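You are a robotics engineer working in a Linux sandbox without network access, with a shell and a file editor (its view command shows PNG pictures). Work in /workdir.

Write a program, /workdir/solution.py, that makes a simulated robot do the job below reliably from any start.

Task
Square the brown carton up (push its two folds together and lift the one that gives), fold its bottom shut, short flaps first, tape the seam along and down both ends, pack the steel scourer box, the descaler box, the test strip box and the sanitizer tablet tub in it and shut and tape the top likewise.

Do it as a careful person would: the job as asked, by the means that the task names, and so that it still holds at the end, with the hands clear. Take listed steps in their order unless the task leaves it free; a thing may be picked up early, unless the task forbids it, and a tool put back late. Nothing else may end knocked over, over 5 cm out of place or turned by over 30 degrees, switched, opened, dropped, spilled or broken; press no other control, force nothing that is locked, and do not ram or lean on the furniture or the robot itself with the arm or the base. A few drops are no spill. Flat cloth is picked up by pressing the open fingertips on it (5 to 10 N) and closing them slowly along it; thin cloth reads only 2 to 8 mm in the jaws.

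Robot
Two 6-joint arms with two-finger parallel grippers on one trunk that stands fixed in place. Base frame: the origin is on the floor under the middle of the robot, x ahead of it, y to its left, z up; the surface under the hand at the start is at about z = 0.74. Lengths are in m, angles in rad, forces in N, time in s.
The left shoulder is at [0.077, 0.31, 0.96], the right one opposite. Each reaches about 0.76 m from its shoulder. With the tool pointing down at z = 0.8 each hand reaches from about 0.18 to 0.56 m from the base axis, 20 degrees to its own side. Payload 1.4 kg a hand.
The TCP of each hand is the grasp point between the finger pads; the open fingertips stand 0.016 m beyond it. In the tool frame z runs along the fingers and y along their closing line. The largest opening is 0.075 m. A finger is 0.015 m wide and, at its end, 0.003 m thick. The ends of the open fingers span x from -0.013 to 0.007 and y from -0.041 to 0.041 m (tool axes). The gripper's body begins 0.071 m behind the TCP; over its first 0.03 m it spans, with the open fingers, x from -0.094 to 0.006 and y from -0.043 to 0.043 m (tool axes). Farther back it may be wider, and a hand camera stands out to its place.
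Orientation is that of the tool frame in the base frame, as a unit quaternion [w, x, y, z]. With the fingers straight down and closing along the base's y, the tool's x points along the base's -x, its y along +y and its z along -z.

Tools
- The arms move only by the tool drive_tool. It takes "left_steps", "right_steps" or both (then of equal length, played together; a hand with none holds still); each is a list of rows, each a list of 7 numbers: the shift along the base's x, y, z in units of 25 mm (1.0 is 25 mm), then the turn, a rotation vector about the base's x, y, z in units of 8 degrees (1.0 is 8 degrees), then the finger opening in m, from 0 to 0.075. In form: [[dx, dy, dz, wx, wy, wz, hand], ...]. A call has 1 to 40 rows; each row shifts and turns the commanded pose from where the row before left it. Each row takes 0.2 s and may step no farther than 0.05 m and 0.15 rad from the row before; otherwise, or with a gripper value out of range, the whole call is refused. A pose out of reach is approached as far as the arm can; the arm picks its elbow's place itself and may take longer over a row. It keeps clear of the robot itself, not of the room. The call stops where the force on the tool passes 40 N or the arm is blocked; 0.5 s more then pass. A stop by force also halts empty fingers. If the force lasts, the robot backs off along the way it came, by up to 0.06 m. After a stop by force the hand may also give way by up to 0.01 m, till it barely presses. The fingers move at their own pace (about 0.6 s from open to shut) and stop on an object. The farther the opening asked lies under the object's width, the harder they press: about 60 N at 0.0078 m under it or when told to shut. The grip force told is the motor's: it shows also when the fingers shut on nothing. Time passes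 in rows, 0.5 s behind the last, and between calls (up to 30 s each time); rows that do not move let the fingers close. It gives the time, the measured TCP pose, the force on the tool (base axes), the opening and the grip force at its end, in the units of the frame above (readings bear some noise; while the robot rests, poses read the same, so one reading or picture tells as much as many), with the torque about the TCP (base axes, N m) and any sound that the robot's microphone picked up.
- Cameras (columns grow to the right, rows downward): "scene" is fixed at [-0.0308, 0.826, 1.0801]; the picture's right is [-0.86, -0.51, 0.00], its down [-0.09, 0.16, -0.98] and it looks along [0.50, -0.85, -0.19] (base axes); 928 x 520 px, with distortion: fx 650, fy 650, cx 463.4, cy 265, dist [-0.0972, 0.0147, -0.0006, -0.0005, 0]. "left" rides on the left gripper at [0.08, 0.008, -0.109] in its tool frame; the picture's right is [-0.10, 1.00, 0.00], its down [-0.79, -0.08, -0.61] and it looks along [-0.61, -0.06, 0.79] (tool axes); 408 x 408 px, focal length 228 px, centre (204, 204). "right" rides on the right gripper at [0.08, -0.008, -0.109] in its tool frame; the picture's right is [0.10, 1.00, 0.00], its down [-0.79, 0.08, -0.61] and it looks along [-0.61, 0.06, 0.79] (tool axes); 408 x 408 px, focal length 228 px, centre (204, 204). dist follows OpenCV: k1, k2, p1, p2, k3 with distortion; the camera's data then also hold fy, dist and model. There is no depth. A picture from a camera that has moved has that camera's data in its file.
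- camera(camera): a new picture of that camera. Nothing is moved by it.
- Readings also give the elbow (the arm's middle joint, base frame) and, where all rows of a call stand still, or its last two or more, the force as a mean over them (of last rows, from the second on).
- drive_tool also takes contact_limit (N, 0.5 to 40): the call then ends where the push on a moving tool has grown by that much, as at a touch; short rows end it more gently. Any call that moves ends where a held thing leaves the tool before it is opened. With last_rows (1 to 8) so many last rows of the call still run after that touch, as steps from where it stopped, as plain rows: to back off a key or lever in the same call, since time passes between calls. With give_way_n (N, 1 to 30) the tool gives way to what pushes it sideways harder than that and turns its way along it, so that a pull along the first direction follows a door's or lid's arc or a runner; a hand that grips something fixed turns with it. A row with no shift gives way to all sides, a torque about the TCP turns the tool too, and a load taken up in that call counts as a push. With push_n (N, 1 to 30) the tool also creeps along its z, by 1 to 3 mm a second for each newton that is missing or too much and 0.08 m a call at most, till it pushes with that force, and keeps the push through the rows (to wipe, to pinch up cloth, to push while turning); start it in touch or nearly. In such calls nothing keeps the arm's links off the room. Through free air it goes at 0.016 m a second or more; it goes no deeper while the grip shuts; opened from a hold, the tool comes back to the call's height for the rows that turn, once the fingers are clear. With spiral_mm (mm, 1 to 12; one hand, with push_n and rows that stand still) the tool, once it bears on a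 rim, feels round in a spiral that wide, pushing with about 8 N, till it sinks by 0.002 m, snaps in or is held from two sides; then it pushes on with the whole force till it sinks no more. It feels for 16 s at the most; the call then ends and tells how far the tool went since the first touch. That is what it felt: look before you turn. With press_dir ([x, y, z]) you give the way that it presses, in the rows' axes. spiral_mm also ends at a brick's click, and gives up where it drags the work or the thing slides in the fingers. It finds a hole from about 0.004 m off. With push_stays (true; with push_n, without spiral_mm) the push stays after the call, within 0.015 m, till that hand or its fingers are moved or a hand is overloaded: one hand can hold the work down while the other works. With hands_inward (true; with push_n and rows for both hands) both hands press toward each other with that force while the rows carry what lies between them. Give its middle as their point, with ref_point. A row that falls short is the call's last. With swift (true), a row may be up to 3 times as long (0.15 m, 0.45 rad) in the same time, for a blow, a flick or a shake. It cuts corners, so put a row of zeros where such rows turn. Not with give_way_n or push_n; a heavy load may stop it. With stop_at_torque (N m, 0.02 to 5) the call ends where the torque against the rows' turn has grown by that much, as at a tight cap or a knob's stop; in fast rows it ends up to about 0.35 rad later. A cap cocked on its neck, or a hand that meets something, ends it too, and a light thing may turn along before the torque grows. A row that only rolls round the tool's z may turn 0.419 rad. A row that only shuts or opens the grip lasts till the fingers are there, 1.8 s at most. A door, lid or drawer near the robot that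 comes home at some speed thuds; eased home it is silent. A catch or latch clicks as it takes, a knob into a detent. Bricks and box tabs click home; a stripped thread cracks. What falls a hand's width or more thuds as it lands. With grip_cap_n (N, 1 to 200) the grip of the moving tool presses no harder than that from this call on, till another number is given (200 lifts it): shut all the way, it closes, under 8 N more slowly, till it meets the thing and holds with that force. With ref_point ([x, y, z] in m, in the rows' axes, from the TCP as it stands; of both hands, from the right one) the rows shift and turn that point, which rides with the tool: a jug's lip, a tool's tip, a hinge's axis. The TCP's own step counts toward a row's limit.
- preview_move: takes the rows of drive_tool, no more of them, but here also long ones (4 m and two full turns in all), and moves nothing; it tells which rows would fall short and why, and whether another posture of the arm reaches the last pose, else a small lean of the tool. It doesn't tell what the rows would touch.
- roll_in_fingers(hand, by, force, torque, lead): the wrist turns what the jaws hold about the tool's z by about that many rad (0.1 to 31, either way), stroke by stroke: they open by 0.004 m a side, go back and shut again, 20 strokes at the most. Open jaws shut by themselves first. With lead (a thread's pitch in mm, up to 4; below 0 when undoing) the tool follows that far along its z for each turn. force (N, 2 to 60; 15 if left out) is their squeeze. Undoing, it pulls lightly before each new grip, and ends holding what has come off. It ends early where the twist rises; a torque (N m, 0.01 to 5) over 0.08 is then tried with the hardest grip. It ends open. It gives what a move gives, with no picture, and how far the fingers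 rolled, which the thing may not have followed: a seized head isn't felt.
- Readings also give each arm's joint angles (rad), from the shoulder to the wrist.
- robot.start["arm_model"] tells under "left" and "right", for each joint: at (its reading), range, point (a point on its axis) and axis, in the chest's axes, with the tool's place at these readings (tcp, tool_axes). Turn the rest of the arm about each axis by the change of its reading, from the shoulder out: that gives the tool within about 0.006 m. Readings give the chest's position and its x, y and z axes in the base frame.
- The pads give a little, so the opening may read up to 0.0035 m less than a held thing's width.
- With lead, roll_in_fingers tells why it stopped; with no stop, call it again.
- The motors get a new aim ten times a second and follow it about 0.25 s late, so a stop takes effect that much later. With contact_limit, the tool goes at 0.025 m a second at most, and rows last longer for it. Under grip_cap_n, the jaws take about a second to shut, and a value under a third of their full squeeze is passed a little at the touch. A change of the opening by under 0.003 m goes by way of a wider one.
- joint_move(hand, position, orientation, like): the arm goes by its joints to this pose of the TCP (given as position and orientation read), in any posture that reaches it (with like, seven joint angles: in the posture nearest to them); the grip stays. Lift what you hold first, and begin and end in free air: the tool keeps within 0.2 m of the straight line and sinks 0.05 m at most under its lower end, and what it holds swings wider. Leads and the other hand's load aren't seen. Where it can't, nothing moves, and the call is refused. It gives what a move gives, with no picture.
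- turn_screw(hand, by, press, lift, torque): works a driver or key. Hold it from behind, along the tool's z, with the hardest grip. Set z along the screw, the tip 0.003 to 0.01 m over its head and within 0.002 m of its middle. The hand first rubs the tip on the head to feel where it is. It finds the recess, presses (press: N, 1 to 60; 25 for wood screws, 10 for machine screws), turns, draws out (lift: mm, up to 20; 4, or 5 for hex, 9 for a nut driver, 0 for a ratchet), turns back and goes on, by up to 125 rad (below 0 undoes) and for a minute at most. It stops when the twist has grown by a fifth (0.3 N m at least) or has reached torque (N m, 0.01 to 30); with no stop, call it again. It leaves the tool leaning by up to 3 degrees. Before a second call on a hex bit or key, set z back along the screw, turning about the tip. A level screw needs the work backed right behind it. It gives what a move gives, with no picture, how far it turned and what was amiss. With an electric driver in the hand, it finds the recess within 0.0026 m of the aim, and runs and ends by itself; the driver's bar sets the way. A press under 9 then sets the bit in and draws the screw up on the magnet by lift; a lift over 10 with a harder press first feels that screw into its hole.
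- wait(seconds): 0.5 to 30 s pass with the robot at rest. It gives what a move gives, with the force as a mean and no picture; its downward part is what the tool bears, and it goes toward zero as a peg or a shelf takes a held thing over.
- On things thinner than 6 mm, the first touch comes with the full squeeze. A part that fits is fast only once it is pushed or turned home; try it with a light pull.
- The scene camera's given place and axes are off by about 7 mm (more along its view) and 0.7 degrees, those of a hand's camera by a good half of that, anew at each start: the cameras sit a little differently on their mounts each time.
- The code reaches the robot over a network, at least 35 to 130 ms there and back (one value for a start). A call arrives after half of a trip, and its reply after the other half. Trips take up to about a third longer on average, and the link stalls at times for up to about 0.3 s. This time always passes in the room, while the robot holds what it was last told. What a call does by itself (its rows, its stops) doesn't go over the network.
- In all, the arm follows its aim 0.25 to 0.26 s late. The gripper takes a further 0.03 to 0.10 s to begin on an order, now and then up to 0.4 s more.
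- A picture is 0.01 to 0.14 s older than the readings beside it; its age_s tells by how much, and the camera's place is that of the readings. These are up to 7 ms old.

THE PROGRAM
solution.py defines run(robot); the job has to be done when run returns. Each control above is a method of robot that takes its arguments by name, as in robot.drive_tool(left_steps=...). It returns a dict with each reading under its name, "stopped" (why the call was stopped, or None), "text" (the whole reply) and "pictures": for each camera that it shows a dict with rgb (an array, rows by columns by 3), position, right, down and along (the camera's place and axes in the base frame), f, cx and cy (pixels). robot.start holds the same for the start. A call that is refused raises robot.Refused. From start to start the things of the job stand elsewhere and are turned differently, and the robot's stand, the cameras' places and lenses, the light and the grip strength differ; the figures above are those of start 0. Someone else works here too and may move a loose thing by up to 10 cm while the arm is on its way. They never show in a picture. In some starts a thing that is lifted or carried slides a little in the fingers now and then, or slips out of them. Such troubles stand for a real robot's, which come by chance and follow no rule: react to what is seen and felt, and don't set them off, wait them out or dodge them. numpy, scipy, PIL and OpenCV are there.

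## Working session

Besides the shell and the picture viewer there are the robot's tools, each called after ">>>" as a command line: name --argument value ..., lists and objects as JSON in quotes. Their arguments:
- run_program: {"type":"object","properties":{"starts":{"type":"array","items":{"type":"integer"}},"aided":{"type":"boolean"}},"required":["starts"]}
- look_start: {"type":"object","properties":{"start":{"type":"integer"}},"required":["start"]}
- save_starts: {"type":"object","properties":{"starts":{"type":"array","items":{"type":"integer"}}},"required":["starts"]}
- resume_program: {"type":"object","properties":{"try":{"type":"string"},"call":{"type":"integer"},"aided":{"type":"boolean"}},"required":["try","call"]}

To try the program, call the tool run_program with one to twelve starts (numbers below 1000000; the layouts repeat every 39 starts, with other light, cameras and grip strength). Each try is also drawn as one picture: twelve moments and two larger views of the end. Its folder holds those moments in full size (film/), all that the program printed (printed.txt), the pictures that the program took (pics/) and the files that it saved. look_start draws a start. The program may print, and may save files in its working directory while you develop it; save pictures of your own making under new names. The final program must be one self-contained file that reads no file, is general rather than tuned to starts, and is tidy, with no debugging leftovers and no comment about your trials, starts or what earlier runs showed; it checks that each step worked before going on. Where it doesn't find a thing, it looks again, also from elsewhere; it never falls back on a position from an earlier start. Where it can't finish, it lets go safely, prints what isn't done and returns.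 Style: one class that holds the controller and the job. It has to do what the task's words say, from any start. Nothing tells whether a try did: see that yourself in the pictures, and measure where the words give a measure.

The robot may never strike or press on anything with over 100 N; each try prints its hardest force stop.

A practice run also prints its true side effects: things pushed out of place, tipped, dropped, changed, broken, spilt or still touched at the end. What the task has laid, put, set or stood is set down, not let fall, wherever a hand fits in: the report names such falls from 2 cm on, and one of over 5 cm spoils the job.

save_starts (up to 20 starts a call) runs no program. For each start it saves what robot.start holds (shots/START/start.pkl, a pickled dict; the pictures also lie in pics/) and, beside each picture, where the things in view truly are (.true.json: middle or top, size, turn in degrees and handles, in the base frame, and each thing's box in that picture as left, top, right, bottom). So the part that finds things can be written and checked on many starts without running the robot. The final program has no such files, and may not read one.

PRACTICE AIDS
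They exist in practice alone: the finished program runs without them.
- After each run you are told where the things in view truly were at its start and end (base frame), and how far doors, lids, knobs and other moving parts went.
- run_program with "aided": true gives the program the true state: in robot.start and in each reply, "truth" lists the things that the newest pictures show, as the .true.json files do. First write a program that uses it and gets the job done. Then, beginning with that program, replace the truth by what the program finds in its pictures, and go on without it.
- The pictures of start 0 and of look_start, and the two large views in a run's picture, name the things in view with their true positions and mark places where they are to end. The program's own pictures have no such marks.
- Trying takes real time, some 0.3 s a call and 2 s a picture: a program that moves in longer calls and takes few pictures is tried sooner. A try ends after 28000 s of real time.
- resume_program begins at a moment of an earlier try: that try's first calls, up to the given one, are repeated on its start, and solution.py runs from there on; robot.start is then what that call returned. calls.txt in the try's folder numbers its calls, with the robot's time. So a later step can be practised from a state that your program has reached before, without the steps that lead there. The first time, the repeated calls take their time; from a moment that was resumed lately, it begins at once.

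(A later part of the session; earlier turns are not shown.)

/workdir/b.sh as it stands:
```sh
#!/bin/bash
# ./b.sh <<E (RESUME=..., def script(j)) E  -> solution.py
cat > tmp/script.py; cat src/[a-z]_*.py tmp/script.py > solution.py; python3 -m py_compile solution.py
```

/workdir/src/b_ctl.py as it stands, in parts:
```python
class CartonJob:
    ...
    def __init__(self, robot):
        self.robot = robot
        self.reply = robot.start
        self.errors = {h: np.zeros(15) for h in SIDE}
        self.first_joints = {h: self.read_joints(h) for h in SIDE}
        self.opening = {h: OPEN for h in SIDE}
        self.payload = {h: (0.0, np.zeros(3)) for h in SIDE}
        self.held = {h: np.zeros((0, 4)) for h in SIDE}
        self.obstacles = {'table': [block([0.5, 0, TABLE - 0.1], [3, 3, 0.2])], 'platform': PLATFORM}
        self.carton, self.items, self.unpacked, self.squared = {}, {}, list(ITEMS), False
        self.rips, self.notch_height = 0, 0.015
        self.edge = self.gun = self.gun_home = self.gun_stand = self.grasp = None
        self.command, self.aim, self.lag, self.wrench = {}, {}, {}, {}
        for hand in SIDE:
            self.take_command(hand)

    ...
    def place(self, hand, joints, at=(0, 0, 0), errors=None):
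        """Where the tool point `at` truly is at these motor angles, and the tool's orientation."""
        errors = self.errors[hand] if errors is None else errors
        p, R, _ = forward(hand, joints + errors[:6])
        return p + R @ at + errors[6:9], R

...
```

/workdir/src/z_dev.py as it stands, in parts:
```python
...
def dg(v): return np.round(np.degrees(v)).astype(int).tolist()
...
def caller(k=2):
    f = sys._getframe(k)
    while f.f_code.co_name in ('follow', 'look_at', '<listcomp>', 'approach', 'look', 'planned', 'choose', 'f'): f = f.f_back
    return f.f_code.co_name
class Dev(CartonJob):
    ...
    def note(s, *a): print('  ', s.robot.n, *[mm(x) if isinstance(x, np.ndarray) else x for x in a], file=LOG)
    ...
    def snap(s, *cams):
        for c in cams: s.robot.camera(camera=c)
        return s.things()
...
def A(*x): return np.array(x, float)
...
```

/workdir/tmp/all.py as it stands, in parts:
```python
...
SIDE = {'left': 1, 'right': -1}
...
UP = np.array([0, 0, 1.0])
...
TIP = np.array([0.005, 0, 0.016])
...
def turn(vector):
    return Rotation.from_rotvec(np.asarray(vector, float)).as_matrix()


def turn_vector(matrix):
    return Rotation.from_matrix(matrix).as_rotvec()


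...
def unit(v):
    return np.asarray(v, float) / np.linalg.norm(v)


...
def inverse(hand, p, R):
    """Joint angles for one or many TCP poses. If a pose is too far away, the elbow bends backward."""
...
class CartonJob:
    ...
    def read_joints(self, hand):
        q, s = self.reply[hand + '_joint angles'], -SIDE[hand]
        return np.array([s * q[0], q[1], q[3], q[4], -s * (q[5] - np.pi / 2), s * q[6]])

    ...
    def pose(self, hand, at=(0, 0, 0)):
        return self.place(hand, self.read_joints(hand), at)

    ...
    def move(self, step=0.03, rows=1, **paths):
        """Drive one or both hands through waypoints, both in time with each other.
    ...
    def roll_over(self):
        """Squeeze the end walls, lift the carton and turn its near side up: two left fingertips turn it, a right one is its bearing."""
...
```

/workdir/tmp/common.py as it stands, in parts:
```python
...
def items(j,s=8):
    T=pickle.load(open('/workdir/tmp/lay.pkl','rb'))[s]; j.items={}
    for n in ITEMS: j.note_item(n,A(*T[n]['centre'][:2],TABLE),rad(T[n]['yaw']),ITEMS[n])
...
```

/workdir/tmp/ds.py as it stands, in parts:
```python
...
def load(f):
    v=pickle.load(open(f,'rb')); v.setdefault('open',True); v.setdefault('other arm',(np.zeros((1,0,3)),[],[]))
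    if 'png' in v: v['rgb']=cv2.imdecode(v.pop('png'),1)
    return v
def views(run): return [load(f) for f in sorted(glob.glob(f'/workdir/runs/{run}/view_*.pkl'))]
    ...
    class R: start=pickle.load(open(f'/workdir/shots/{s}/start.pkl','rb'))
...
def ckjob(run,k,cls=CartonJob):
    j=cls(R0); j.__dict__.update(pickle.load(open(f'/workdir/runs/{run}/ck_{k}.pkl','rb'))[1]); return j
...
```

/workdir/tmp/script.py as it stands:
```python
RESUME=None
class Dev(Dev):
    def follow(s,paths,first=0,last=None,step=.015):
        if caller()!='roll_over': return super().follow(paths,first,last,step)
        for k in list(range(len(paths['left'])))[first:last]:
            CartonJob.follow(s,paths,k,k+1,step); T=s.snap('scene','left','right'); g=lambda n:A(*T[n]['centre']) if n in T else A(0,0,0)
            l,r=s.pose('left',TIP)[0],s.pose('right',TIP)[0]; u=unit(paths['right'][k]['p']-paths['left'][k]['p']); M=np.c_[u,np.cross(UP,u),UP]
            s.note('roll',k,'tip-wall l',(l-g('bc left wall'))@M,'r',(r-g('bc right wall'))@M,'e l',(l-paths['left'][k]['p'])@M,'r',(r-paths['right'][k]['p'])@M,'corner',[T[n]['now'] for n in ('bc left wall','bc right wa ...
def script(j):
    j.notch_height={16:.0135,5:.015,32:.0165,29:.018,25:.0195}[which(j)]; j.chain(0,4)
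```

>>> run_program --starts '[5,16,25,29,32]' --aided true

```text
start 5: the program ran to its end; ended at 198 s after 136 calls; force stops 0; side effects: none; picture: runs/060_start5/film.png
truly, at the start (base frame, m): brown carton middle [0.492, 0.012, 0.742], turned -111.0 degrees; steel scourer box middle [0.35, 0.253, 0.762], turned -80.0 degrees; brown carton inside top [0.446, 0.03, 0.828], turned -111.0 degrees; descaler box middle [0.56, 0.266, 0.758], turned 30.0 degrees; test strip box middle [0.441, 0.224, 0.753], turned -99.0 degrees; sanitizer tablet tub middle [0.748, 0.148, 0.762], turned 171.0 degrees; brown carton back bottom flap middle [0.338, -0.11, 0.752], turned to 0.0 degrees (shut 90.0, open 0.0); brown carton right bottom flap middle [0.328, -0.144, 0.745], turned to -0.0 degrees (shut 90.0, open 0.0); brown carton front bottom flap middle [0.4, 0.048, 0.742], turned to 0.0 degrees (shut 90.0, open 0.0); brown carton left bottom flap middle [0.416, 0.079, 0.749], turned to 0.0 degrees (shut 90.0, open 0.0); brown carton back wall middle [0.43, -0.146, 0.752], turned to 178.0 degrees (shut 90.0, open 0.0); brown carton left wall middle [0.505, 0.045, 0.749], turned to 2.0 degrees (shut 90.0, open 0.0); brown carton back top flap middle [0.522, -0.182, 0.752], turned to 0.0 degrees (shut 90.0, open 0.0); blue tea towel middle [0.482, 0.452, 0.764], its own corners [[0.42, 0.548, 0.742], [0.437, 0.417, 0.741], [0.462, 0.351, 0.742], [0.618, 0.532, 0.742]], 27% lying open; brown carton front top flap middle [0.584, -0.024, 0.742], turned to 0.0 degrees (shut 90.0, open 0.0); brown carton left top flap middle [0.593, 0.01, 0.749], turned to 0.0 degrees (shut 90.0, open 0.0)
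truly, at the end (base frame, m): brown carton middle [0.267, -0.207, 0.877], turned -95.0 degrees; steel scourer box middle [0.35, 0.253, 0.762], turned -80.0 degrees; brown carton inside top [0.352, -0.215, 0.929], turned -95.0 degrees; descaler box middle [0.56, 0.266, 0.758], turned 30.0 degrees; test strip box middle [0.441, 0.224, 0.753], turned -99.0 degrees; sanitizer tablet tub middle [0.748, 0.148, 0.762], turned 171.0 degrees; brown carton front bottom flap middle [0.264, -0.207, 0.976], turned to 0.0 degrees (shut 90.0, open 0.0); brown carton right bottom flap middle [0.34, -0.324, 0.974], turned to -0.0 degrees (shut 90.0, open 0.0); brown carton left bottom flap middle [0.361, -0.081, 0.975], turned to 0.3 degrees (shut 90.0, open 0.0); brown carton back bottom flap middle [0.437, -0.197, 0.981], turned to 0.0 degrees (shut 90.0, open 0.0); brown carton right wall middle [0.343, -0.324, 0.879], turned to 98.6 degrees (shut 90.0, open 0.0); brown carton left wall middle [0.364, -0.081, 0.88], turned to 98.6 degrees (shut 90.0, open 0.0); brown carton back wall middle [0.44, -0.197, 0.882], turned to 81.4 degrees (shut 90.0, open 0.0); brown carton front top flap middle [0.27, -0.207, 0.778], turned to 0.9 degrees (shut 90.0, open 0.0); brown carton right top flap middle [0.345, -0.324, 0.784], turned to 0.0 degrees (shut 90.0, open 0.0); brown carton left top flap middle [0.366, -0.081, 0.785], turned to 0.2 degrees (shut 90.0, open 0.0)
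truly, parts that move: brown carton back bottom flap turns from 90 (shut) to 0 (open) degrees: 0 at the start, 0 to 0 on the way, 0 at the end; brown carton right bottom flap turns from 90 (shut) to 0 (open) degrees: -0 at the start, -0 to -0 on the way, -0 at the end; brown carton front bottom flap turns from 90 (shut) to 0 (open) degrees: 0 at the start, 0 to 0 on the way, 0 at the end; brown carton left bottom flap turns from 90 (shut) to 0 (open) degrees: 0 at the start, 0 to 0.3 on the way, 0.3 at the end; brown carton back wall turns from 90 (shut) to 0 (open) degrees: 178 at the start, 45 to 178 on the way, 81.4 at the end; brown carton left wall turns from 90 (shut) to 0 (open) degrees: 2 at the start, 2 to 135 on the way, 98.6 at the end; brown carton back top flap turns from 90 (shut) to 0 (open) degrees: 0 at the start, 0 to 0 on the way, 0 at the end; brown carton front top flap turns from 90 (shut) to 0 (open) degrees: 0 at the start, 0 to 1.6 on the way, 0.9 at the end
done 136

start 16: the program ran to its end; ended at 170 s after 114 calls; force stops 0; side effects: none; picture: runs/060_start16/film.png
truly, at the start (base frame, m): brown carton middle [0.468, -0.086, 0.742], turned -83.0 degrees; steel scourer box middle [0.255, -0.062, 0.762], turned 60.0 degrees; brown carton inside top [0.419, -0.092, 0.828], turned -83.0 degrees; descaler box middle [0.629, 0.106, 0.758], turned 1.0 degrees; test strip box middle [0.274, 0.116, 0.753], turned 153.0 degrees; sanitizer tablet tub middle [0.525, 0.151, 0.762], turned 75.0 degrees; brown carton back bottom flap middle [0.39, -0.266, 0.752], turned to 0.0 degrees (shut 90.0, open 0.0); brown carton front bottom flap middle [0.37, -0.098, 0.742], turned to 0.0 degrees (shut 90.0, open 0.0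); brown carton left bottom flap middle [0.369, -0.062, 0.749], turned to 0.0 degrees (shut 90.0, open 0.0); brown carton back wall middle [0.488, -0.254, 0.752], turned to 178.0 degrees (shut 90.0, open 0.0); brown carton left wall middle [0.464, -0.051, 0.749], turned to 2.0 degrees (shut 90.0, open 0.0); blue tea towel middle [0.382, 0.352, 0.764], its own corners [[0.32, 0.448, 0.742], [0.338, 0.317, 0.741], [0.362, 0.25, 0.742], [0.518, 0.431, 0.742]], 27% lying open; brown carton back top flap middle [0.586, -0.243, 0.752], turned to 0.0 degrees (shut 90.0, open 0.0); brown carton front top flap middle [0.566, -0.074, 0.742], turned to 0.0 degrees (shut 90.0, open 0.0); brown carton left top flap middle [0.558, -0.039, 0.749], turned to 0.0 degrees (shut 90.0, open 0.0); red tape gun middle [0.472, -0.453, 0.769], turned 5.0 degrees
truly, at the end (base frame, m): brown carton middle [0.328, -0.257, 0.881], turned -75.0 degrees; steel scourer box middle [0.255, -0.062, 0.762], turned 60.0 degrees; brown carton inside top [0.412, -0.235, 0.931], turned -75.0 degrees; descaler box middle [0.629, 0.106, 0.758], turned 1.0 degrees; test strip box middle [0.274, 0.116, 0.753], turned 153.0 degrees; brown carton front bottom flap middle [0.328, -0.257, 0.98], turned to 0.1 degrees (shut 90.0, open 0.0); brown carton right bottom flap middle [0.443, -0.351, 0.976], turned to -0.0 degrees (shut 90.0, open 0.0); brown carton left bottom flap middle [0.38, -0.115, 0.976], turned to 0.0 degrees (shut 90.0, open 0.0); brown carton right wall middle [0.444, -0.351, 0.881], turned to 91.0 degrees (shut 90.0, open 0.0); brown carton left wall middle [0.38, -0.115, 0.881], turned to 91.0 degrees (shut 90.0, open 0.0); brown carton back bottom flap middle [0.495, -0.209, 0.98],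 turned to 0.0 degrees (shut 90.0, open 0.0); brown carton front top flap middle [0.328, -0.257, 0.783], turned to 0.2 degrees (shut 90.0, open 0.0); brown carton back wall middle [0.495, -0.209, 0.881], turned to 89.0 degrees (shut 90.0, open 0.0); brown carton right top flap middle [0.443, -0.351, 0.787], turned to -0.0 degrees (shut 90.0, open 0.0); brown carton left top flap middle [0.38, -0.115, 0.787], turned to 0.0 degrees (shut 90.0, open 0.0); brown carton back top flap middle [0.495, -0.209, 0.783], turned to 0.5 degrees (shut 90.0, open 0.0)
truly, parts that move: brown carton back bottom flap turns from 90 (shut) to 0 (open) degrees: 0 at the start, 0 to 0 on the way, 0 at the end; brown carton front bottom flap turns from 90 (shut) to 0 (open) degrees: 0 at the start, 0 to 0.1 on the way, 0.1 at the end; brown carton left bottom flap turns from 90 (shut) to 0 (open) degrees: 0 at the start, 0 to 0 on the way, 0 at the end; brown carton back wall turns from 90 (shut) to 0 (open) degrees: 178 at the start, 45 to 178 on the way, 89 at the end; brown carton left wall turns from 90 (shut) to 0 (open) degrees: 2 at the start, 2 to 135 on the way, 91 at the end; brown carton back top flap turns from 90 (shut) to 0 (open) degrees: 0 at the start, 0 to 0.5 on the way, 0.5 at the end; brown carton front top flap turns from 90 (shut) to 0 (open) degrees: 0 at the start, 0 to 0.2 on the way, 0.2 at the end; brown carton left top flap turns from 90 (shut) to 0 (open) degrees: 0 at the start, 0 to 0 on the way, 0 at the end
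done 114

start 25: the program ran to its end; ended at 216 s after 139 calls; force stops 0; side effects: none; picture: runs/060_start25/film.png
truly, at the start (base frame, m): brown carton middle [0.306, -0.004, 0.742], turned -81.0 degrees; steel scourer box middle [0.275, 0.208, 0.762], turned 102.0 degrees; brown carton inside top [0.257, -0.011, 0.828], turned -81.0 degrees; descaler box middle [0.639, 0.211, 0.758], turned 98.0 degrees; test strip box middle [0.369, 0.237, 0.753], turned -56.0 degrees; sanitizer tablet tub middle [0.5, 0.185, 0.762], turned -10.0 degrees; brown carton left wall middle [0.301, 0.031, 0.749], turned to 2.0 degrees (shut 90.0, open 0.0); brown carton left bottom flap middle [0.207, 0.016, 0.749], turned to 0.0 degrees (shut 90.0, open 0.0); brown carton front bottom flap middle [0.209, -0.019, 0.742], turned to 0.0 degrees (shut 90.0, open 0.0); blue tea towel middle [0.382, 0.452, 0.764], its own corners [[0.32, 0.548, 0.742], [0.338, 0.417, 0.741], [0.362, 0.35, 0.742], [0.518, 0.531, 0.742]], 27% lying open; brown carton back wall middle [0.333, -0.171, 0.752], turned to 178.0 degrees (shut 90.0, open 0.0); brown carton back bottom flap middle [0.235, -0.187, 0.752], turned to 0.0 degrees (shut 90.0, open 0.0); brown carton left top flap middle [0.394, 0.046, 0.749], turned to 0.0 degrees (shut 90.0, open 0.0); brown carton front top flap middle [0.404, 0.012, 0.742], turned to 0.0 degrees (shut 90.0, open 0.0); brown carton back top flap middle [0.431, -0.156, 0.752], turned to 0.0 degrees (shut 90.0, open 0.0); red tape gun middle [0.413, -0.382, 0.769], turned -3.0 degrees
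truly, at the end (base frame, m): brown carton middle [0.335, -0.204, 0.881], turned -54.0 degrees; steel scourer box middle [0.275, 0.208, 0.762], turned 102.0 degrees; brown carton inside top [0.405, -0.153, 0.931], turned -54.0 degrees; descaler box middle [0.639, 0.211, 0.758], turned 98.0 degrees; test strip box middle [0.369, 0.237, 0.753], turned -56.0 degrees; brown carton front bottom flap middle [0.335, -0.204, 0.98], turned to 0.3 degrees (shut 90.0, open 0.0); brown carton left bottom flap middle [0.349, -0.09, 0.976], turned to 0.0 degrees (shut 90.0, open 0.0); brown carton left wall middle [0.349, -0.09, 0.881], turned to 63.1 degrees (shut 90.0, open 0.0); brown carton right bottom flap middle [0.492, -0.288, 0.976], turned to 0.0 degrees (shut 90.0, open 0.0); brown carton back bottom flap middle [0.506, -0.174, 0.98], turned to 0.0 degrees (shut 90.0, open 0.0); brown carton right wall middle [0.492, -0.288, 0.881], turned to 63.1 degrees (shut 90.0, open 0.0); brown carton front top flap middle [0.335, -0.204, 0.783], turned to -0.1 degrees (shut 90.0, open 0.0); brown carton back wall middle [0.506, -0.174, 0.881], turned to 116.9 degrees (shut 90.0, open 0.0); brown carton left top flap middle [0.349, -0.09, 0.787], turned to 0.0 degrees (shut 90.0, open 0.0); brown carton right top flap middle [0.492, -0.288, 0.787], turned to -0.0 degrees (shut 90.0, open 0.0); brown carton back top flap middle [0.506, -0.174, 0.783], turned to 0.1 degrees (shut 90.0, open 0.0)
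truly, parts that move: brown carton left wall turns from 90 (shut) to 0 (open) degrees: 2 at the start, 2 to 135 on the way, 63.1 at the end; brown carton left bottom flap turns from 90 (shut) to 0 (open) degrees: 0 at the start, 0 to 0 on the way, 0 at the end; brown carton front bottom flap turns from 90 (shut) to 0 (open) degrees: 0 at the start, 0 to 0.6 on the way, 0.3 at the end; brown carton back wall turns from 90 (shut) to 0 (open) degrees: 178 at the start, 45 to 178 on the way, 116.9 at the end; brown carton back bottom flap turns from 90 (shut) to 0 (open) degrees: 0 at the start, 0 to 0 on the way, 0 at the end; brown carton left top flap turns from 90 (shut) to 0 (open) degrees: 0 at the start, 0 to 0 on the way, 0 at the end; brown carton front top flap turns from 90 (shut) to 0 (open) degrees: 0 at the start, -0.1 to 0.5 on the way, -0.1 at the end; brown carton back top flap turns from 90 (shut) to 0 (open) degrees: 0 at the start, -0.2 to 0.1 on the way, 0.1 at the end
END 139 turning its bottom up Failed('the carton cannot be made out')

start 29: the program ran to its end; ended at 194 s after 139 calls; force stops 0; side effects: none; picture: runs/060_start29/film.png
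truly, at the start (base frame, m): steel scourer box middle [0.348, 0.096, 0.762], turned 107.0 degrees; brown carton inside top [0.505, -0.121, 0.828], turned -124.0 degrees; descaler box middle [0.575, 0.098, 0.758], turned -128.0 degrees; test strip box middle [0.471, 0.094, 0.753], turned -123.0 degrees; sanitizer tablet tub middle [0.709, 0.046, 0.762], turned -125.0 degrees; brown carton back bottom flap middle [0.37, -0.235, 0.752], turned to 0.0 degrees (shut 90.0, open 0.0); brown carton right bottom flap middle [0.353, -0.266, 0.745], turned to -0.0 degrees (shut 90.0, open 0.0); brown carton back wall middle [0.452, -0.29, 0.752], turned to 178.0 degrees (shut 90.0, open 0.0); brown carton front bottom flap middle [0.464, -0.094, 0.742], turned to 0.0 degrees (shut 90.0, open 0.0); brown carton left bottom flap middle [0.487, -0.067, 0.749], turned to 0.0 degrees (shut 90.0, open 0.0); blue tea towel middle [0.482, 0.352, 0.764], its own corners [[0.42, 0.448, 0.742], [0.438, 0.317, 0.741], [0.462, 0.25, 0.742], [0.618, 0.431, 0.742]], 27% lying open; brown carton left wall middle [0.566, -0.12, 0.749], turned to 2.0 degrees (shut 90.0, open 0.0); brown carton back top flap middle [0.534, -0.345, 0.752], turned to 0.0 degrees (shut 90.0, open 0.0); brown carton front top flap middle [0.629, -0.204, 0.742], turned to 0.0 degrees (shut 90.0, open 0.0); brown carton left top flap middle [0.645, -0.172, 0.749], turned to 0.0 degrees (shut 90.0, open 0.0)
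truly, at the end (base frame, m): brown carton middle [0.292, -0.215, 0.881], turned -96.0 degrees; steel scourer box middle [0.348, 0.096, 0.762], turned 107.0 degrees; brown carton inside top [0.378, -0.224, 0.931], turned -96.0 degrees; descaler box middle [0.575, 0.098, 0.758], turned -128.0 degrees; test strip box middle [0.471, 0.094, 0.753], turned -123.0 degrees; sanitizer tablet tub middle [0.709, 0.046, 0.762], turned -125.0 degrees; brown carton right bottom flap middle [0.365, -0.33, 0.976], turned to -0.0 degrees (shut 90.0, open 0.0); brown carton front bottom flap middle [0.292, -0.215, 0.98], turned to 0.1 degrees (shut 90.0, open 0.0); brown carton left bottom flap middle [0.392, -0.089, 0.976], turned to 1.3 degrees (shut 90.0, open 0.0); brown carton right wall middle [0.366, -0.33, 0.881], turned to 99.8 degrees (shut 90.0, open 0.0); brown carton back bottom flap middle [0.466, -0.204, 0.98], turned to -0.5 degrees (shut 90.0, open 0.0); brown carton left wall middle [0.392, -0.088, 0.881], turned to 99.8 degrees (shut 90.0, open 0.0); brown carton back wall middle [0.465, -0.204, 0.881], turned to 80.2 degrees (shut 90.0, open 0.0); brown carton right top flap middle [0.365, -0.331, 0.787], turned to -1.0 degrees (shut 90.0, open 0.0); brown carton front top flap middle [0.293, -0.215, 0.783], turned to 1.3 degrees (shut 90.0, open 0.0); brown carton left top flap middle [0.392, -0.088, 0.787], turned to 0.0 degrees (shut 90.0, open 0.0)
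truly, parts that move: brown carton back bottom flap turns from 90 (shut) to 0 (open) degrees: 0 at the start, -0.5 to 0 on the way, -0.5 at the end; brown carton right bottom flap turns from 90 (shut) to 0 (open) degrees: -0 at the start, -0 to -0 on the way, -0 at the end; brown carton back wall turns from 90 (shut) to 0 (open) degrees: 178 at the start, 45 to 178 on the way, 80.2 at the end; brown carton front bottom flap turns from 90 (shut) to 0 (open) degrees: 0 at the start, 0 to 0.1 on the way, 0.1 at the end; brown carton left bottom flap turns from 90 (shut) to 0 (open) degrees: 0 at the start, 0 to 3.7 on the way, 1.3 at the end; brown carton left wall turns from 90 (shut) to 0 (open) degrees: 2 at the start, 2 to 135 on the way, 99.8 at the end; brown carton back top flap turns from 90 (shut) to 0 (open) degrees: 0 at the start, 0 to 0.1 on the way, 0.1 at the end; brown carton front top flap turns from 90 (shut) to 0 (open) degrees: 0 at the start, 0 to 4.7 on the way, 1.3 at the end
done 139

start 32: the program ran to its end; ended at 202 s after 127 calls; force stops 0; side effects: none; picture: runs/060_start32/film.png
truly, at the start (base frame, m): steel scourer box middle [0.241, 0.044, 0.762], turned -86.0 degrees; brown carton inside top [0.281, -0.178, 0.828], turned -65.0 degrees; descaler box middle [0.481, 0.042, 0.758], turned -20.0 degrees; test strip box middle [0.357, 0.085, 0.753], turned 67.0 degrees; sanitizer tablet tub middle [0.632, 0.037, 0.762], turned -92.0 degrees; blue tea towel middle [0.382, 0.302, 0.764], its own corners [[0.32, 0.398, 0.742], [0.337, 0.267, 0.741], [0.362, 0.201, 0.742], [0.518, 0.382, 0.742]], 27% lying open; brown carton left wall middle [0.311, -0.125, 0.749], turned to 2.0 degrees (shut 90.0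, open 0.0); brown carton left bottom flap middle [0.226, -0.165, 0.749], turned to 0.0 degrees (shut 90.0, open 0.0); brown carton front bottom flap middle [0.237, -0.199, 0.742], turned to 0.0 degrees (shut 90.0, open 0.0); brown carton left top flap middle [0.397, -0.085, 0.749], turned to 0.0 degrees (shut 90.0, open 0.0); brown carton front top flap middle [0.416, -0.115, 0.742], turned to 0.0 degrees (shut 90.0, open 0.0); brown carton back wall middle [0.398, -0.31, 0.752], turned to 178.0 degrees (shut 90.0, open 0.0); brown carton back bottom flap middle [0.309, -0.352, 0.752], turned to 0.0 degrees (shut 90.0, open 0.0); brown carton right wall middle [0.413, -0.342, 0.745], turned to 2.0 degrees (shut 90.0, open 0.0); brown carton right bottom flap middle [0.327, -0.383, 0.745], turned to -0.0 degrees (shut 90.0, open 0.0); brown carton back top flap middle [0.488, -0.269, 0.752], turned to 0.0 degrees (shut 90.0, open 0.0)
truly, at the end (base frame, m): brown carton middle [0.358, -0.234, 0.881], turned -45.0 degrees; steel scourer box middle [0.241, 0.044, 0.762], turned -86.0 degrees; descaler box middle [0.481, 0.042, 0.758], turned -20.0 degrees; test strip box middle [0.357, 0.085, 0.753], turned 67.0 degrees; sanitizer tablet tub middle [0.632, 0.037, 0.762], turned -92.0 degrees; brown carton front bottom flap middle [0.358, -0.234, 0.98], turned to 0.1 degrees (shut 90.0, open 0.0); brown carton left bottom flap middle [0.355, -0.117, 0.976], turned to 1.0 degrees (shut 90.0, open 0.0); brown carton right bottom flap middle [0.524, -0.29, 0.976], turned to 1.1 degrees (shut 90.0, open 0.0); brown carton left wall middle [0.354, -0.116, 0.881], turned to 65.7 degrees (shut 90.0, open 0.0); brown carton back bottom flap middle [0.52, -0.173, 0.98],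 turned to -0.1 degrees (shut 90.0, open 0.0); brown carton right wall middle [0.524, -0.291, 0.881], turned to 65.7 degrees (shut 90.0, open 0.0); brown carton front top flap middle [0.358, -0.235, 0.783], turned to -0.5 degrees (shut 90.0, open 0.0); brown carton back wall middle [0.52, -0.173, 0.881], turned to 114.3 degrees (shut 90.0, open 0.0); brown carton left top flap middle [0.354, -0.116, 0.787], turned to 0.0 degrees (shut 90.0, open 0.0); brown carton right top flap middle [0.524, -0.291, 0.787], turned to -0.0 degrees (shut 90.0, open 0.0); red tape gun middle [0.379, -0.583, 0.769], turned 41.0 degrees
truly, parts that move: brown carton left wall turns from 90 (shut) to 0 (open) degrees: 2 at the start, 2 to 131.2 on the way, 65.7 at the end; brown carton left bottom flap turns from 90 (shut) to 0 (open) degrees: 0 at the start, 0 to 1.2 on the way, 1 at the end; brown carton front bottom flap turns from 90 (shut) to 0 (open) degrees: 0 at the start, 0 to 0.1 on the way, 0.1 at the end; brown carton left top flap turns from 90 (shut) to 0 (open) degrees: 0 at the start, 0 to 0 on the way, 0 at the end; brown carton front top flap turns from 90 (shut) to 0 (open) degrees: 0 at the start, -0.5 to 0.1 on the way, -0.5 at the end; brown carton back wall turns from 90 (shut) to 0 (open) degrees: 178 at the start, 48.8 to 178 on the way, 114.3 at the end; brown carton back bottom flap turns from 90 (shut) to 0 (open) degrees: 0 at the start, -0.1 to 0 on the way, -0.1 at the end; brown carton right wall turns from 90 (shut) to 0 (open) degrees: 2 at the start, 2 to 131.2 on the way, 65.7 at the end
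done 127
```

```bash
cd /workdir; for s in 16 5 32 29 25; do echo "--- $s"; cut -c1-150 runs/060_start$s/log.txt | grep -v heard | sed -n '/== 2/,$p' | grep 'found\|span\|FAIL\|carton\|true\|>>\|11 14\|roll [3-9]\|roll 1[01]' | grep -v '==' ; done
```

```text
--- 16
   49 found [-5, 5, 1] [-1, 3, -1] h [14, 11]
   51 span [0]
   52 square_up 11 14 l [-8, 0, -11] r [-1, -2, 0]
   61 carton True 201 0.74 0.4s at [469, -182] [-79, -90, 93] [0, -1, 1, 1] moved [-11, -11] 5
   61    true: err [-4, 4] [0, 1] z 0 {'left wall': 92}
   74 roll 3 tip-wall l [-8, -4, 4] r [0, -4, -2] e l [-1, 2, 5] r [4, 2, -1] corner [90.8]
   78 roll 4 tip-wall l [-6, -2, 9] r [1, -3, -1] e l [-2, -1, -8] r [1, 0, -1] corner [85.1]
   82 roll 5 tip-wall l [-5, 2, 10] r [4, 0, -1] e l [0, -3, -10] r [4, 4, -2] corner [82.9]
   86 roll 6 tip-wall l [-6, 3, 4] r [2, 1, -6] e l [-2, -7, -8] r [2, 1, -3] corner [86.6]
   90 roll 7 tip-wall l [-9, 3, 2] r [-2, 2, -10] e l [-5, -8, -10] r [-1, 2, -3] corner [92.9]
   94 roll 8 tip-wall l [-10, 0, 0] r [-2, 2, -8] e l [-4, -7, -12] r [0, -1, -2] corner [97.4]
   98 roll 9 tip-wall l [-8, 1, 1] r [-1, 2, -9] e l [-1, -2, 1] r [2, -2, -3] corner [93.1]
   102 roll 10 tip-wall l [-9, 1, 2] r [3, 4, -3] e l [-2, -1, 1] r [6, 0, -4] corner [91.0]
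   106 roll 11 tip-wall l [-30, 1, -5] r [20, 3, 0] e l [0, -1, -6] r [-2, -1, -1] corner [91.0]
   114 carton True 162 0.5 0.4s at [410, -229] [-76, -180, 93] [4, 0, 0, -1] moved [-4, -1] -2
   114    true: err [-2, 4] [-1, 2] z -1 {'left wall': 91}
--- 5
   51 found [2, 5, 0] [17, 27, 10] h [15, 21]
   58 found [2, 4, 0] [20, 28, 9] h [13, 20]
   67 found [2, 4, 0] [2, 2, 0] h [11, 11]
   69 span [1]
   70 square_up 11 14 l [-2, 1, -9] r [1, -3, -1]
   79 carton True 188 0.67 0.5s at [451, -90] [-114, -90, 92] [0, 0, 2, 0] moved [-9, -19] -2
   79    true: err [1, -6] [-1, 0] z 0 {'left wall': 92}
   92 roll 3 tip-wall l [1, 5, -3] r [6, 1, 0] e l [0, 0, -2] r [2, -1, 1] corner [90.0]
   96 roll 4 tip-wall l [0, 7, 0] r [5, 2, 2] e l [-1, -2, -7] r [1, 3, 1] corner [88.0]
   100 roll 5 tip-wall l [0, 5, 0] r [7, 5, 0] e l [1, -5, -6] r [3, 3, 0] corner [88.3]
   104 roll 6 tip-wall l [0, 0, 0] r [9, 4, -10] e l [-2, -5, -10] r [3, 1, -3] corner [89.1]
   108 roll 7 tip-wall l [-4, -7, -1] r [4, 3, -7] e l [-5, 0, -13] r [-1, 1, -1] corner [96.1]
   112 roll 8 tip-wall l [-7, -7, 1] r [-13, 81, 12] e l [9, 10, 2] r [-26, -10, 8] corner [127.4]
   116 roll 9 tip-wall l [-8, -11, -1] r [-13, 82, -2] e l [11, 9, 8] r [-25, -8, 7] corner [128.7]
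   120 roll 10 tip-wall l [-7, -9, 1] r [6, 87, 3] e l [4, 2, 3] r [-8, -2, 1] corner [112.3]
   124 roll 11 tip-wall l [-21, 3, -2] r [41, 90, 7] e l [3, 1, -4] r [-3, 2, 4] corner [98.6]
   132 carton False 143 0.36 0.4s at [399, -200] [-74, -180, 92] [0, 0, 0, 0] moved [0, 0] 0
   132    true: err [46, 2] [21, -6] z -3 {'left wall': 99}
   136 carton True 209 0.67 0.3s at [357, -207] [-95, -180, 98] [-7, 2, 4, 4] moved [-43, -7] -21
   136    true: err [3, -5] [0, -1] z -3 {'left wall': 99}
--- 32
   49 found [-4, 6, 0] [-25, 37, 12] h [16, 18]
   58 found [-3, 5, 1] [4, 2, 5] h [14, 11]
   60 span [2]
   61 square_up 11 14 l [-3, 2, -7] r [-7, -4, -3]
   70 carton False 167 0.46 0.5s at [372, -228] [-67, -90, 88] [0, 0, 0, 0] moved [0, 0] 0
   70    true: err [-11, 15] [0, 3] z 0 {'left wall': 84}
   74 carton True 224 0.71 0.5s at [385, -237] [-68, -90, 86] [0, 0, 2, 0] moved [12, -8] -1
   74    true: err [2, 7] [-1, 1] z 0 {'left wall': 84}
   87 roll 3 tip-wall l [-12, 8, 6] r [-3, 0, -4] e l [1, 1, 5] r [7, 3, -4] corner [80.9]
   91 roll 4 tip-wall l [-8, 10, 10] r [-2, 1, -5] e l [-3, -2, -10] r [-1, 3, -1] corner [75.4]
   95 roll 5 tip-wall l [-7, 18, 7] r [-2, 2, -7] e l [1, -8, -10] r [0, 4, 0] corner [69.8]
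   99 roll 6 tip-wall l [-10, 34, 15] r [2, -85, 38] e l [8, -3, 4] r [-17, -3, 0] corner [53.7]
   103 roll 7 tip-wall l [-15, 33, 46] r [-28, -110, 45] e l [15, 10, 8] r [-35, -11, 7] corner [59.0]
   107 roll 8 tip-wall l [-14, 26, 22] r [-27, -112, 31] e l [14, 7, 1] r [-35, -10, 10] corner [60.4]
   111 roll 9 tip-wall l [-15, 26, 15] r [-31, -115, 11] e l [17, 7, 14] r [-37, -12, 10] corner [60.2]
   115 roll 10 tip-wall l [-28, 15, 5] r [-7, -105, 1] e l [5, 2, 4] r [-7, 0, 0] corner [65.7]
   119 roll 11 tip-wall l [-57, 13, -4] r [23, -101, 5] e l [1, 1, -5] r [-2, 4, 4] corner [65.7]
   127 carton True 205 0.62 0.4s at [435, -191] [-46, -180, 70] [9, 2, 7, 0] moved [45, 9] 28
   127    true: err [-4, 13] [-1, 4] z -1 {'left wall': 66}
--- 29
   48 found [-4, -2, 1] [22, 23, 10] h [18, 20]
   57 found [-4, -1, 1] [19, 23, 8] h [16, 18]
   65 found [-4, -2, 1] [22, 22, 7] h [14, 17]
   74 found [-3, -1, 2] [-4, -3, -1] h [12, 10]
   76 span [2]
   77 square_up 11 14 l [3, 6, -11] r [3, -5, -4]
   86 carton True 201 0.77 0.5s at [475, -236] [-126, -90, 92] [0, 0, 1, 2] moved [-26, -19] -2
   86    true: err [0, 3] [-1, 0] z 0 {'left wall': 92}
   99 roll 3 tip-wall l [-3, -4, -8] r [0, -2, -2] e l [1, -2, -7] r [1, 1, -1] corner [90.6]
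   103 roll 4 tip-wall l [-3, -3, -6] r [-1, 1, 1] e l [1, -6, -16] r [0, 4, 2] corner [87.3]
   107 roll 5 tip-wall l [-3, -6, -6] r [-1, 4, 0] e l [2, -6, -11] r [1, 4, -1] corner [90.3]
   111 roll 6 tip-wall l [-5, -13, -2] r [0, 4, -7] e l [-1, -1, -6] r [-1, -3, -6] corner [95.5]
   115 roll 7 tip-wall l [-10, -16, 5] r [-10, 35, 19] e l [7, 15, 6] r [-9, -6, 0] corner [118.9]
   119 roll 8 tip-wall l [-12, -14, 6] r [-13, 75, 11] e l [9, 7, 8] r [-18, -6, 7] corner [125.8]
   123 roll 9 tip-wall l [-12, -16, 3] r [-12, 87, -6] e l [12, 8, 15] r [-26, -11, 7] corner [130.7]
   127 roll 10 tip-wall l [-14, -21, -4] r [6, 87, -14] e l [4, 3, 7] r [-7, -3, -2] corner [115.3]
   131 roll 11 tip-wall l [-38, -23, -2] r [30, 68, 2] e l [1, 0, -3] r [-2, 1, 1] corner [99.8]
   139 carton True 205 0.55 0.4s at [379, -204] [-96, -180, 98] [10, 1, 3, 0] moved [-20, -4] -21
   139    true: err [1, 5] [0, -1] z -1 {'left wall': 100}
--- 25
   49 found [-1, 4, -1] [-5, 31, 8] h [20, 20]
   56 found [0, 3, -1] [-7, 30, 6] h [18, 18]
   61 found [0, 3, -1] [-7, 30, 6] h [16, 17]
   70 found [-1, 3, -2] [0, -3, 0] h [14, 11]
   72 span [0]
   73 square_up 11 14 l [2, -3, -2] r [-5, -3, 1]
   82 carton True 132 0.51 0.5s at [322, -106] [-87, -90, 94] [0, -3, 1, -3] moved [-15, -21] 1
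   82    true: err [-7, 5] [0, 2] z 0 {'left wall': 92}
   95 roll 3 tip-wall l [-7, -4, 3] r [1, -6, -2] e l [-1, 3, 4] r [5, 3, 0] corner [90.5]
   99 roll 4 tip-wall l [-5, 0, 11] r [4, -1, 1] e l [0, 0, -1] r [5, 8, 3] corner [83.6]
   103 roll 5 tip-wall l [-8, 0, 9] r [2, -4, -2] e l [-2, -3, -7] r [5, 5, -1] corner [82.7]
   107 roll 6 tip-wall l [-8, 6, 10] r [3, -1, -6] e l [-1, -7, -6] r [4, 3, -1] corner [82.4]
   111 roll 7 tip-wall l [-4, 23, 14] r [-12, -69, 39] e l [9, 3, 10] r [-20, -8, 1] corner [48.5]
   115 roll 8 tip-wall l [-5, 19, 12] r [-24, -75, 32] e l [10, 2, 5] r [-29, -8, 11] corner [45.7]
   119 roll 9 tip-wall l [-7, 24, 15] r [-29, -85, 14] e l [13, 3, 14] r [-32, -10, 13] corner [44.7]
   123 roll 10 tip-wall l [-11, 13, 5] r [-3, -75, 1] e l [4, 1, 4] r [-8, -3, 0] corner [62.6]
   127 roll 11 tip-wall l [-39, 11, -3] r [26, -70, 5] e l [-1, -1, -4] r [-4, 2, 4] corner [63.1]
   135 carton False 150 0.41 0.4s at [390, -193] [-74, -180, 94] [0, 0, 0, 0] moved [0, 0] 0
   135    true: err [-30, -4] [-20, 31] z -1 {'left wall': 63}
   139 carton False 167 0.49 0.4s at [390, -193] [-74, -180, 94] [0, 0, 0, 0] moved [0, 0] 0
   139    true: err [-30, -4] [-20, 31] z -1 {'left wall': 63}
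    self.find_carton(dict(roll=before), dict(roll=before - np.pi / 2))
  File "solution.py", line 954, in find_carton
    raise Failed('the carton cannot be made out')
<run_path>.Failed: the carton cannot be made out
```

```bash
cd /workdir
sed -i 's/self.notch_height = 0, 0.015/self.notch_height = 0, 0.013/' src/b_ctl.py; ls runs/060_start5/pics | tail -45 | head -8; cat > tmp/t5.py <<'E'
exec(open('/workdir/tmp/ds.py').read())
import json,re
for s in (16,5,29,25,32):
    run=f'060_start{s}'; j=ckjob(run,3); V=views(run); M={h:[v for v in V if v['hand']==h][0]['mount'] for h in SIDE}
    rows=[(int(l.split()[0]),int(l.split()[2]),float(re.findall(r'corner \[([\d.]+)',l)[0])) for l in open(f'/workdir/runs/{run}/log.txt') if ' roll ' in l and 'corner [' in l and 'corner []' not in l]
    F={h:sorted(glob.glob(f'/workdir/runs/{run}/pics/*_{h}.json')) for h in SIDE}; print(s,end=': ')
    for n,k,c in rows[2:9]:
        P={}
        for h,m in (('left',n-1),('right',n)):
            f=[f for f in F[h] if int(os.path.basename(f).split('_')[0])==m]
            if not f: break
            d=json.load(open(f[0])); R=np.c_[d['right'],d['down'],d['along']]@M[h][1].T; p=A(*d['position'])-R@M[h][0]; P[h]=j.place(h,inverse(h,p,R),TIP)
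        else:
            ax=unit(P['right'][0]-P['left'][0]); print(k,'%.1f/%.1f'%(c-90,np.degrees(np.arcsin(P['left'][1][:,1]@ax))),end='  ')
    print()
E
python3 tmp/t5.py; grep -h 'plan roll' runs/060_start{16,5,29,25,32}/log.txt | cut -c1-120
```

```text
129_left.png
130_right.json
130_right.png
132_scene.json
132_scene.png
133_left.json
133_left.png
134_right.json
16: 
5: 5 -1.7/-42.1  
29: 5 0.3/-38.1  
25: 7 -41.5/-0.3  8 -44.3/-2.2  9 -45.3/-1.9  
32: 4 -14.6/-38.3  5 -20.2/-35.0  
   61 plan roll_over 24.9 39.1 30.8 -43.3 11.6 28.3 -42.3 18.6 | 0.08 0.3s 
   79 plan roll_over 28.1 60.5 30.1 -43 12.7 28.2 -42.2 17.8 | 0.32 0.4s 
   86 plan roll_over 26.9 56.2 30 -43 13 28.2 -42.3 17.8 | 0.07 0.4s 
   82 plan roll_over 26.2 40.1 31.5 -43.5 9.85 28.3 -42.2 19.1 | 0.18 0.3s 
   74 plan roll_over 28.4 32.7 29.6 -43.5 23.8 26.8 -42.7 19 | 0.06 0.3s 
```

```bash
cd /workdir && ./b.sh <<'E'
RESUME=('060_start29',3)
class Dev(Dev):
    def follow(s,paths,first=0,last=None,step=.015):
        if caller()!='roll_over' or first<2: return super().follow(paths,first,last,step)
        for k in list(range(len(paths['left'])))[first:last]:
          n=2 if 5<k<9 else 1
          for f in np.arange(1,n+1)/n:
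            W={h:dict(P[k],p=P[k-1]['p']+f*(P[k]['p']-P[k-1]['p']),R=turn(f*turn_vector(P[k]['R']@P[k-1]['R'].T))@P[k-1]['R']) for h,P in paths.items()}
            s.move(step,**W); T=s.snap('scene'); g=lambda n:A(*T[n]['centre']) if n in T else A(0,0,0)
            (l,Rl),r=s.pose('left',TIP),s.pose('right',TIP)[0]; u=unit(W['right']['p']-W['left']['p']); M=np.c_[u,np.cross(UP,u),UP]
            s.note('roll',k,'l',(l-g('bc left wall'))@M,'r',(r-g('bc right wall'))@M,'e',(l-W['left']['p'])@M,(r-W['right']['p'])@M,'rot',dg(turn_vector(Rl@W['left']['R'].T)@M),'line %.1f'%np.degrees(np.arcsin(Rl[:,1]@unit(r-l))),'corner',[T[n]['now'] for n in ('bc left wall','bc right wall') if n in T][:1],'dq',dg(s.read_joints('left')-s.aim['left']),dg(s.aim['left']))
def script(j):
    j.roll_over()
E
```

```text
(no output)
```

>>> resume_program --try "060_start29" --call 86 --aided true

```text
start 29: the program ran to its end; ended at 189 s after 30 calls; force stops 0; side effects: none; picture: runs/061_start29/film.png
truly, at the start (base frame, m): steel scourer box middle [0.348, 0.096, 0.762], turned 107.0 degrees; brown carton inside top [0.505, -0.121, 0.828], turned -124.0 degrees; descaler box middle [0.575, 0.098, 0.758], turned -128.0 degrees; test strip box middle [0.471, 0.094, 0.753], turned -123.0 degrees; sanitizer tablet tub middle [0.709, 0.046, 0.762], turned -125.0 degrees; brown carton back bottom flap middle [0.37, -0.235, 0.752], turned to 0.0 degrees (shut 90.0, open 0.0); brown carton right bottom flap middle [0.353, -0.266, 0.745], turned to -0.0 degrees (shut 90.0, open 0.0); brown carton back wall middle [0.452, -0.29, 0.752], turned to 178.0 degrees (shut 90.0, open 0.0); brown carton front bottom flap middle [0.464, -0.094, 0.742], turned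 to 0.0 degrees (shut 90.0, open 0.0); brown carton left bottom flap middle [0.487, -0.067, 0.749], turned to 0.0 degrees (shut 90.0, open 0.0); blue tea towel middle [0.482, 0.352, 0.764], its own corners [[0.42, 0.448, 0.742], [0.438, 0.317, 0.741], [0.462, 0.25, 0.742], [0.618, 0.431, 0.742]], 27% lying open; brown carton left wall middle [0.566, -0.12, 0.749], turned to 2.0 degrees (shut 90.0, open 0.0); brown carton back top flap middle [0.534, -0.345, 0.752], turned to 0.0 degrees (shut 90.0, open 0.0); brown carton front top flap middle [0.629, -0.204, 0.742], turned to 0.0 degrees (shut 90.0, open 0.0); brown carton left top flap middle [0.645, -0.172, 0.749], turned to 0.0 degrees (shut 90.0, open 0.0)
truly, at the end (base frame, m): steel scourer box middle [0.348, 0.096, 0.762], turned 107.0 degrees; descaler box middle [0.575, 0.098, 0.758], turned -128.0 degrees; test strip box middle [0.471, 0.094, 0.753], turned -123.0 degrees; sanitizer tablet tub middle [0.709, 0.046, 0.762], turned -125.0 degrees; brown carton right wall middle [0.404, -0.34, 0.829], turned to 92.0 degrees (shut 90.0, open 0.0); brown carton right top flap middle [0.499, -0.34, 0.829], turned to -1.2 degrees (shut 90.0, open 0.0); brown carton left wall middle [0.4, -0.097, 0.829], turned to 92.0 degrees (shut 90.0, open 0.0); brown carton left bottom flap middle [0.305, -0.099, 0.829], turned to 1.4 degrees (shut 90.0, open 0.0); brown carton back wall middle [0.402, -0.215, 0.915], turned to 88.0 degrees (shut 90.0, open 0.0); brown carton right bottom flap middle [0.31, -0.342, 0.829], turned to -0.0 degrees (shut 90.0, open 0.0); brown carton back top flap middle [0.501, -0.214, 0.915], turned to 0.1 degrees (shut 90.0, open 0.0); brown carton left top flap middle [0.495, -0.095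, 0.829], turned to 0.0 degrees (shut 90.0, open 0.0); brown carton back bottom flap middle [0.303, -0.217, 0.916], turned to -0.5 degrees (shut 90.0, open 0.0); red tape gun middle [0.394, -0.582, 0.769], turned 43.0 degrees; brown carton front top flap middle [0.501, -0.22, 0.743], turned to 1.0 degrees (shut 90.0, open 0.0); brown carton front bottom flap middle [0.304, -0.223, 0.743], turned to 1.2 degrees (shut 90.0, open 0.0)
truly, parts that move: brown carton back bottom flap turns from 90 (shut) to 0 (open) degrees: 0 at the start, -3 to 0 on the way, -0.5 at the end; brown carton right bottom flap turns from 90 (shut) to 0 (open) degrees: -0 at the start, -0 to -0 on the way, -0 at the end; brown carton back wall turns from 90 (shut) to 0 (open) degrees: 178 at the start, 45 to 178 on the way, 88 at the end; brown carton front bottom flap turns from 90 (shut) to 0 (open) degrees: 0 at the start, 0 to 1.2 on the way, 1.2 at the end; brown carton left bottom flap turns from 90 (shut) to 0 (open) degrees: 0 at the start, 0 to 7.7 on the way, 1.4 at the end; brown carton left wall turns from 90 (shut) to 0 (open) degrees: 2 at the start, 2 to 135 on the way, 92 at the end; brown carton back top flap turns from 90 (shut) to 0 (open) degrees: 0 at the start, 0 to 0.1 on the way, 0.1 at the end; brown carton front top flap turns from 90 (shut) to 0 (open) degrees: 0 at the start, 0 to 7.4 on the way, 1 at the end
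done 116
```

```bash
cd /workdir && cut -c1-220 runs/061_*/log.txt | grep -v heard
```

```text
   86 plan roll_over 26.9 56.2 30 -43 13 28.2 -42.3 17.8 | 0.07 0.4s 
   88 roll_over 1 2 l [0, 2, 0] r [-2, 0, -4]
   90 roll 2 l [-7, -4, -8] r [2, -3, -3] e [-4, -2, -8] [3, 0, -3] rot [-1, 0, 0] line 0.9 corner [91.5] dq [0, 1, -1, 1, 0, 1] [-28, 70, 58, 7, -70, 99]
   92 roll 3 l [-3, -4, -7] r [0, -2, -1] e [2, -3, -6] [1, 0, -1] rot [-1, -1, 0] line 1.2 corner [90.3] dq [0, 0, 0, 0, -1, 0] [-28, 70, 58, 7, -70, 99]
   94 roll 4 l [-2, -5, -6] r [0, -2, -1] e [2, -9, -21] [-1, 6, 5] rot [-4, -1, 0] line 6.5 corner [84.1] dq [0, 1, 0, 2, 0, 0] [-28, 66, 58, 11, -70, 99]
   96 roll 5 l [-3, -7, -6] r [0, 1, -2] e [2, -6, -11] [2, 2, -2] rot [-2, -1, -1] line 2.7 corner [89.4] dq [0, 1, 0, 1, -1, 0] [-29, 58, 54, 29, -65, 90]
   98 roll 6 l [-9, -12, -5] r [-8, 9, 36] e [1, 6, 2] [-7, -13, -8] rot [2, 0, -1] line -5.5 corner [115.5] dq [0, 1, 0, -2, -1, 1] [-30, 46, 72, 19, -59, 69]
   100 roll 6 l [-9, -17, 0] r [-10, 7, 38] e [6, 8, 9] [-10, -14, -10] rot [3, -2, -1] line -5.8 corner [117.9] dq [0, 0, 0, -3, -1, 1] [-32, 38, 81, 18, -54, 50]
   102 roll 7 l [-10, -17, 2] r [-13, 15, 36] e [5, 19, 12] [-11, -15, -7] rot [5, -2, 0] line -8.5 corner [123.1] dq [1, 0, -1, -4, 0, 2] [-34, 28, 99, 2, -49, 25]
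   104 roll 7 l [-11, -28, 4] r [-13, 21, 33] e [10, 15, 13] [-11, -6, 1] rot [5, -3, 0] line -3.5 corner [123.0] dq [0, 0, -1, -4, 1, 2] [-37, 20, 114, -9, -42, 1]
   106 roll 8 l [-9, -37, 0] r [-14, 22, 33] e [10, 9, 15] [-14, -4, 8] rot [5, -4, 0] line -0.2 corner [124.0] dq [0, -1, 0, -5, 0, 1] [-35, 24, 112, -10, -47, -4]
   108 roll 8 l [-9, -48, -3] r [-13, 22, 31] e [9, 11, 19] [-17, -2, 15] rot [5, -5, 0] line 0.2 corner [125.2] dq [0, -1, 0, -4, 0, 1] [-34, 27, 111, -12, -52, -10]
   110 roll 9 l [-8, -51, -7] r [-13, 24, 27] e [10, 13, 29] [-18, 1, 27] rot [4, -6, -1] line 1.4 corner [126.2] dq [1, -1, -1, -5, -2, 1] [-34, 30, 112, -16, -52, -10]
   112 roll 10 l [-19, -57, -9] r [1, 24, 3] e [-2, 4, 4] [0, 4, 6] rot [1, -1, 0] line 0.6 corner [114.1] dq [1, 0, 1, -2, -1, 0] [-34, 30, 112, -16, -52, -10]
   114 roll 11 l [-48, -29, 51] r [11, 34, 55] e [0, 0, -3] [-3, 1, 2] rot [0, 0, 0] line -0.3 corner [93.1] dq [0, 0, 1, -1, 0, 0] [-31, 27, 117, -15, -54, -7]
   116 roll 12 l [-74, -25, 94] r [38, 34, 92] e [0, 3, 1] [1, 1, -1] rot [0, -1, 0] line -0.1 corner [92.0] dq [0, 0, 0, -1, -1, 0] [-32, 12, 122, -7, -46, 5]
```

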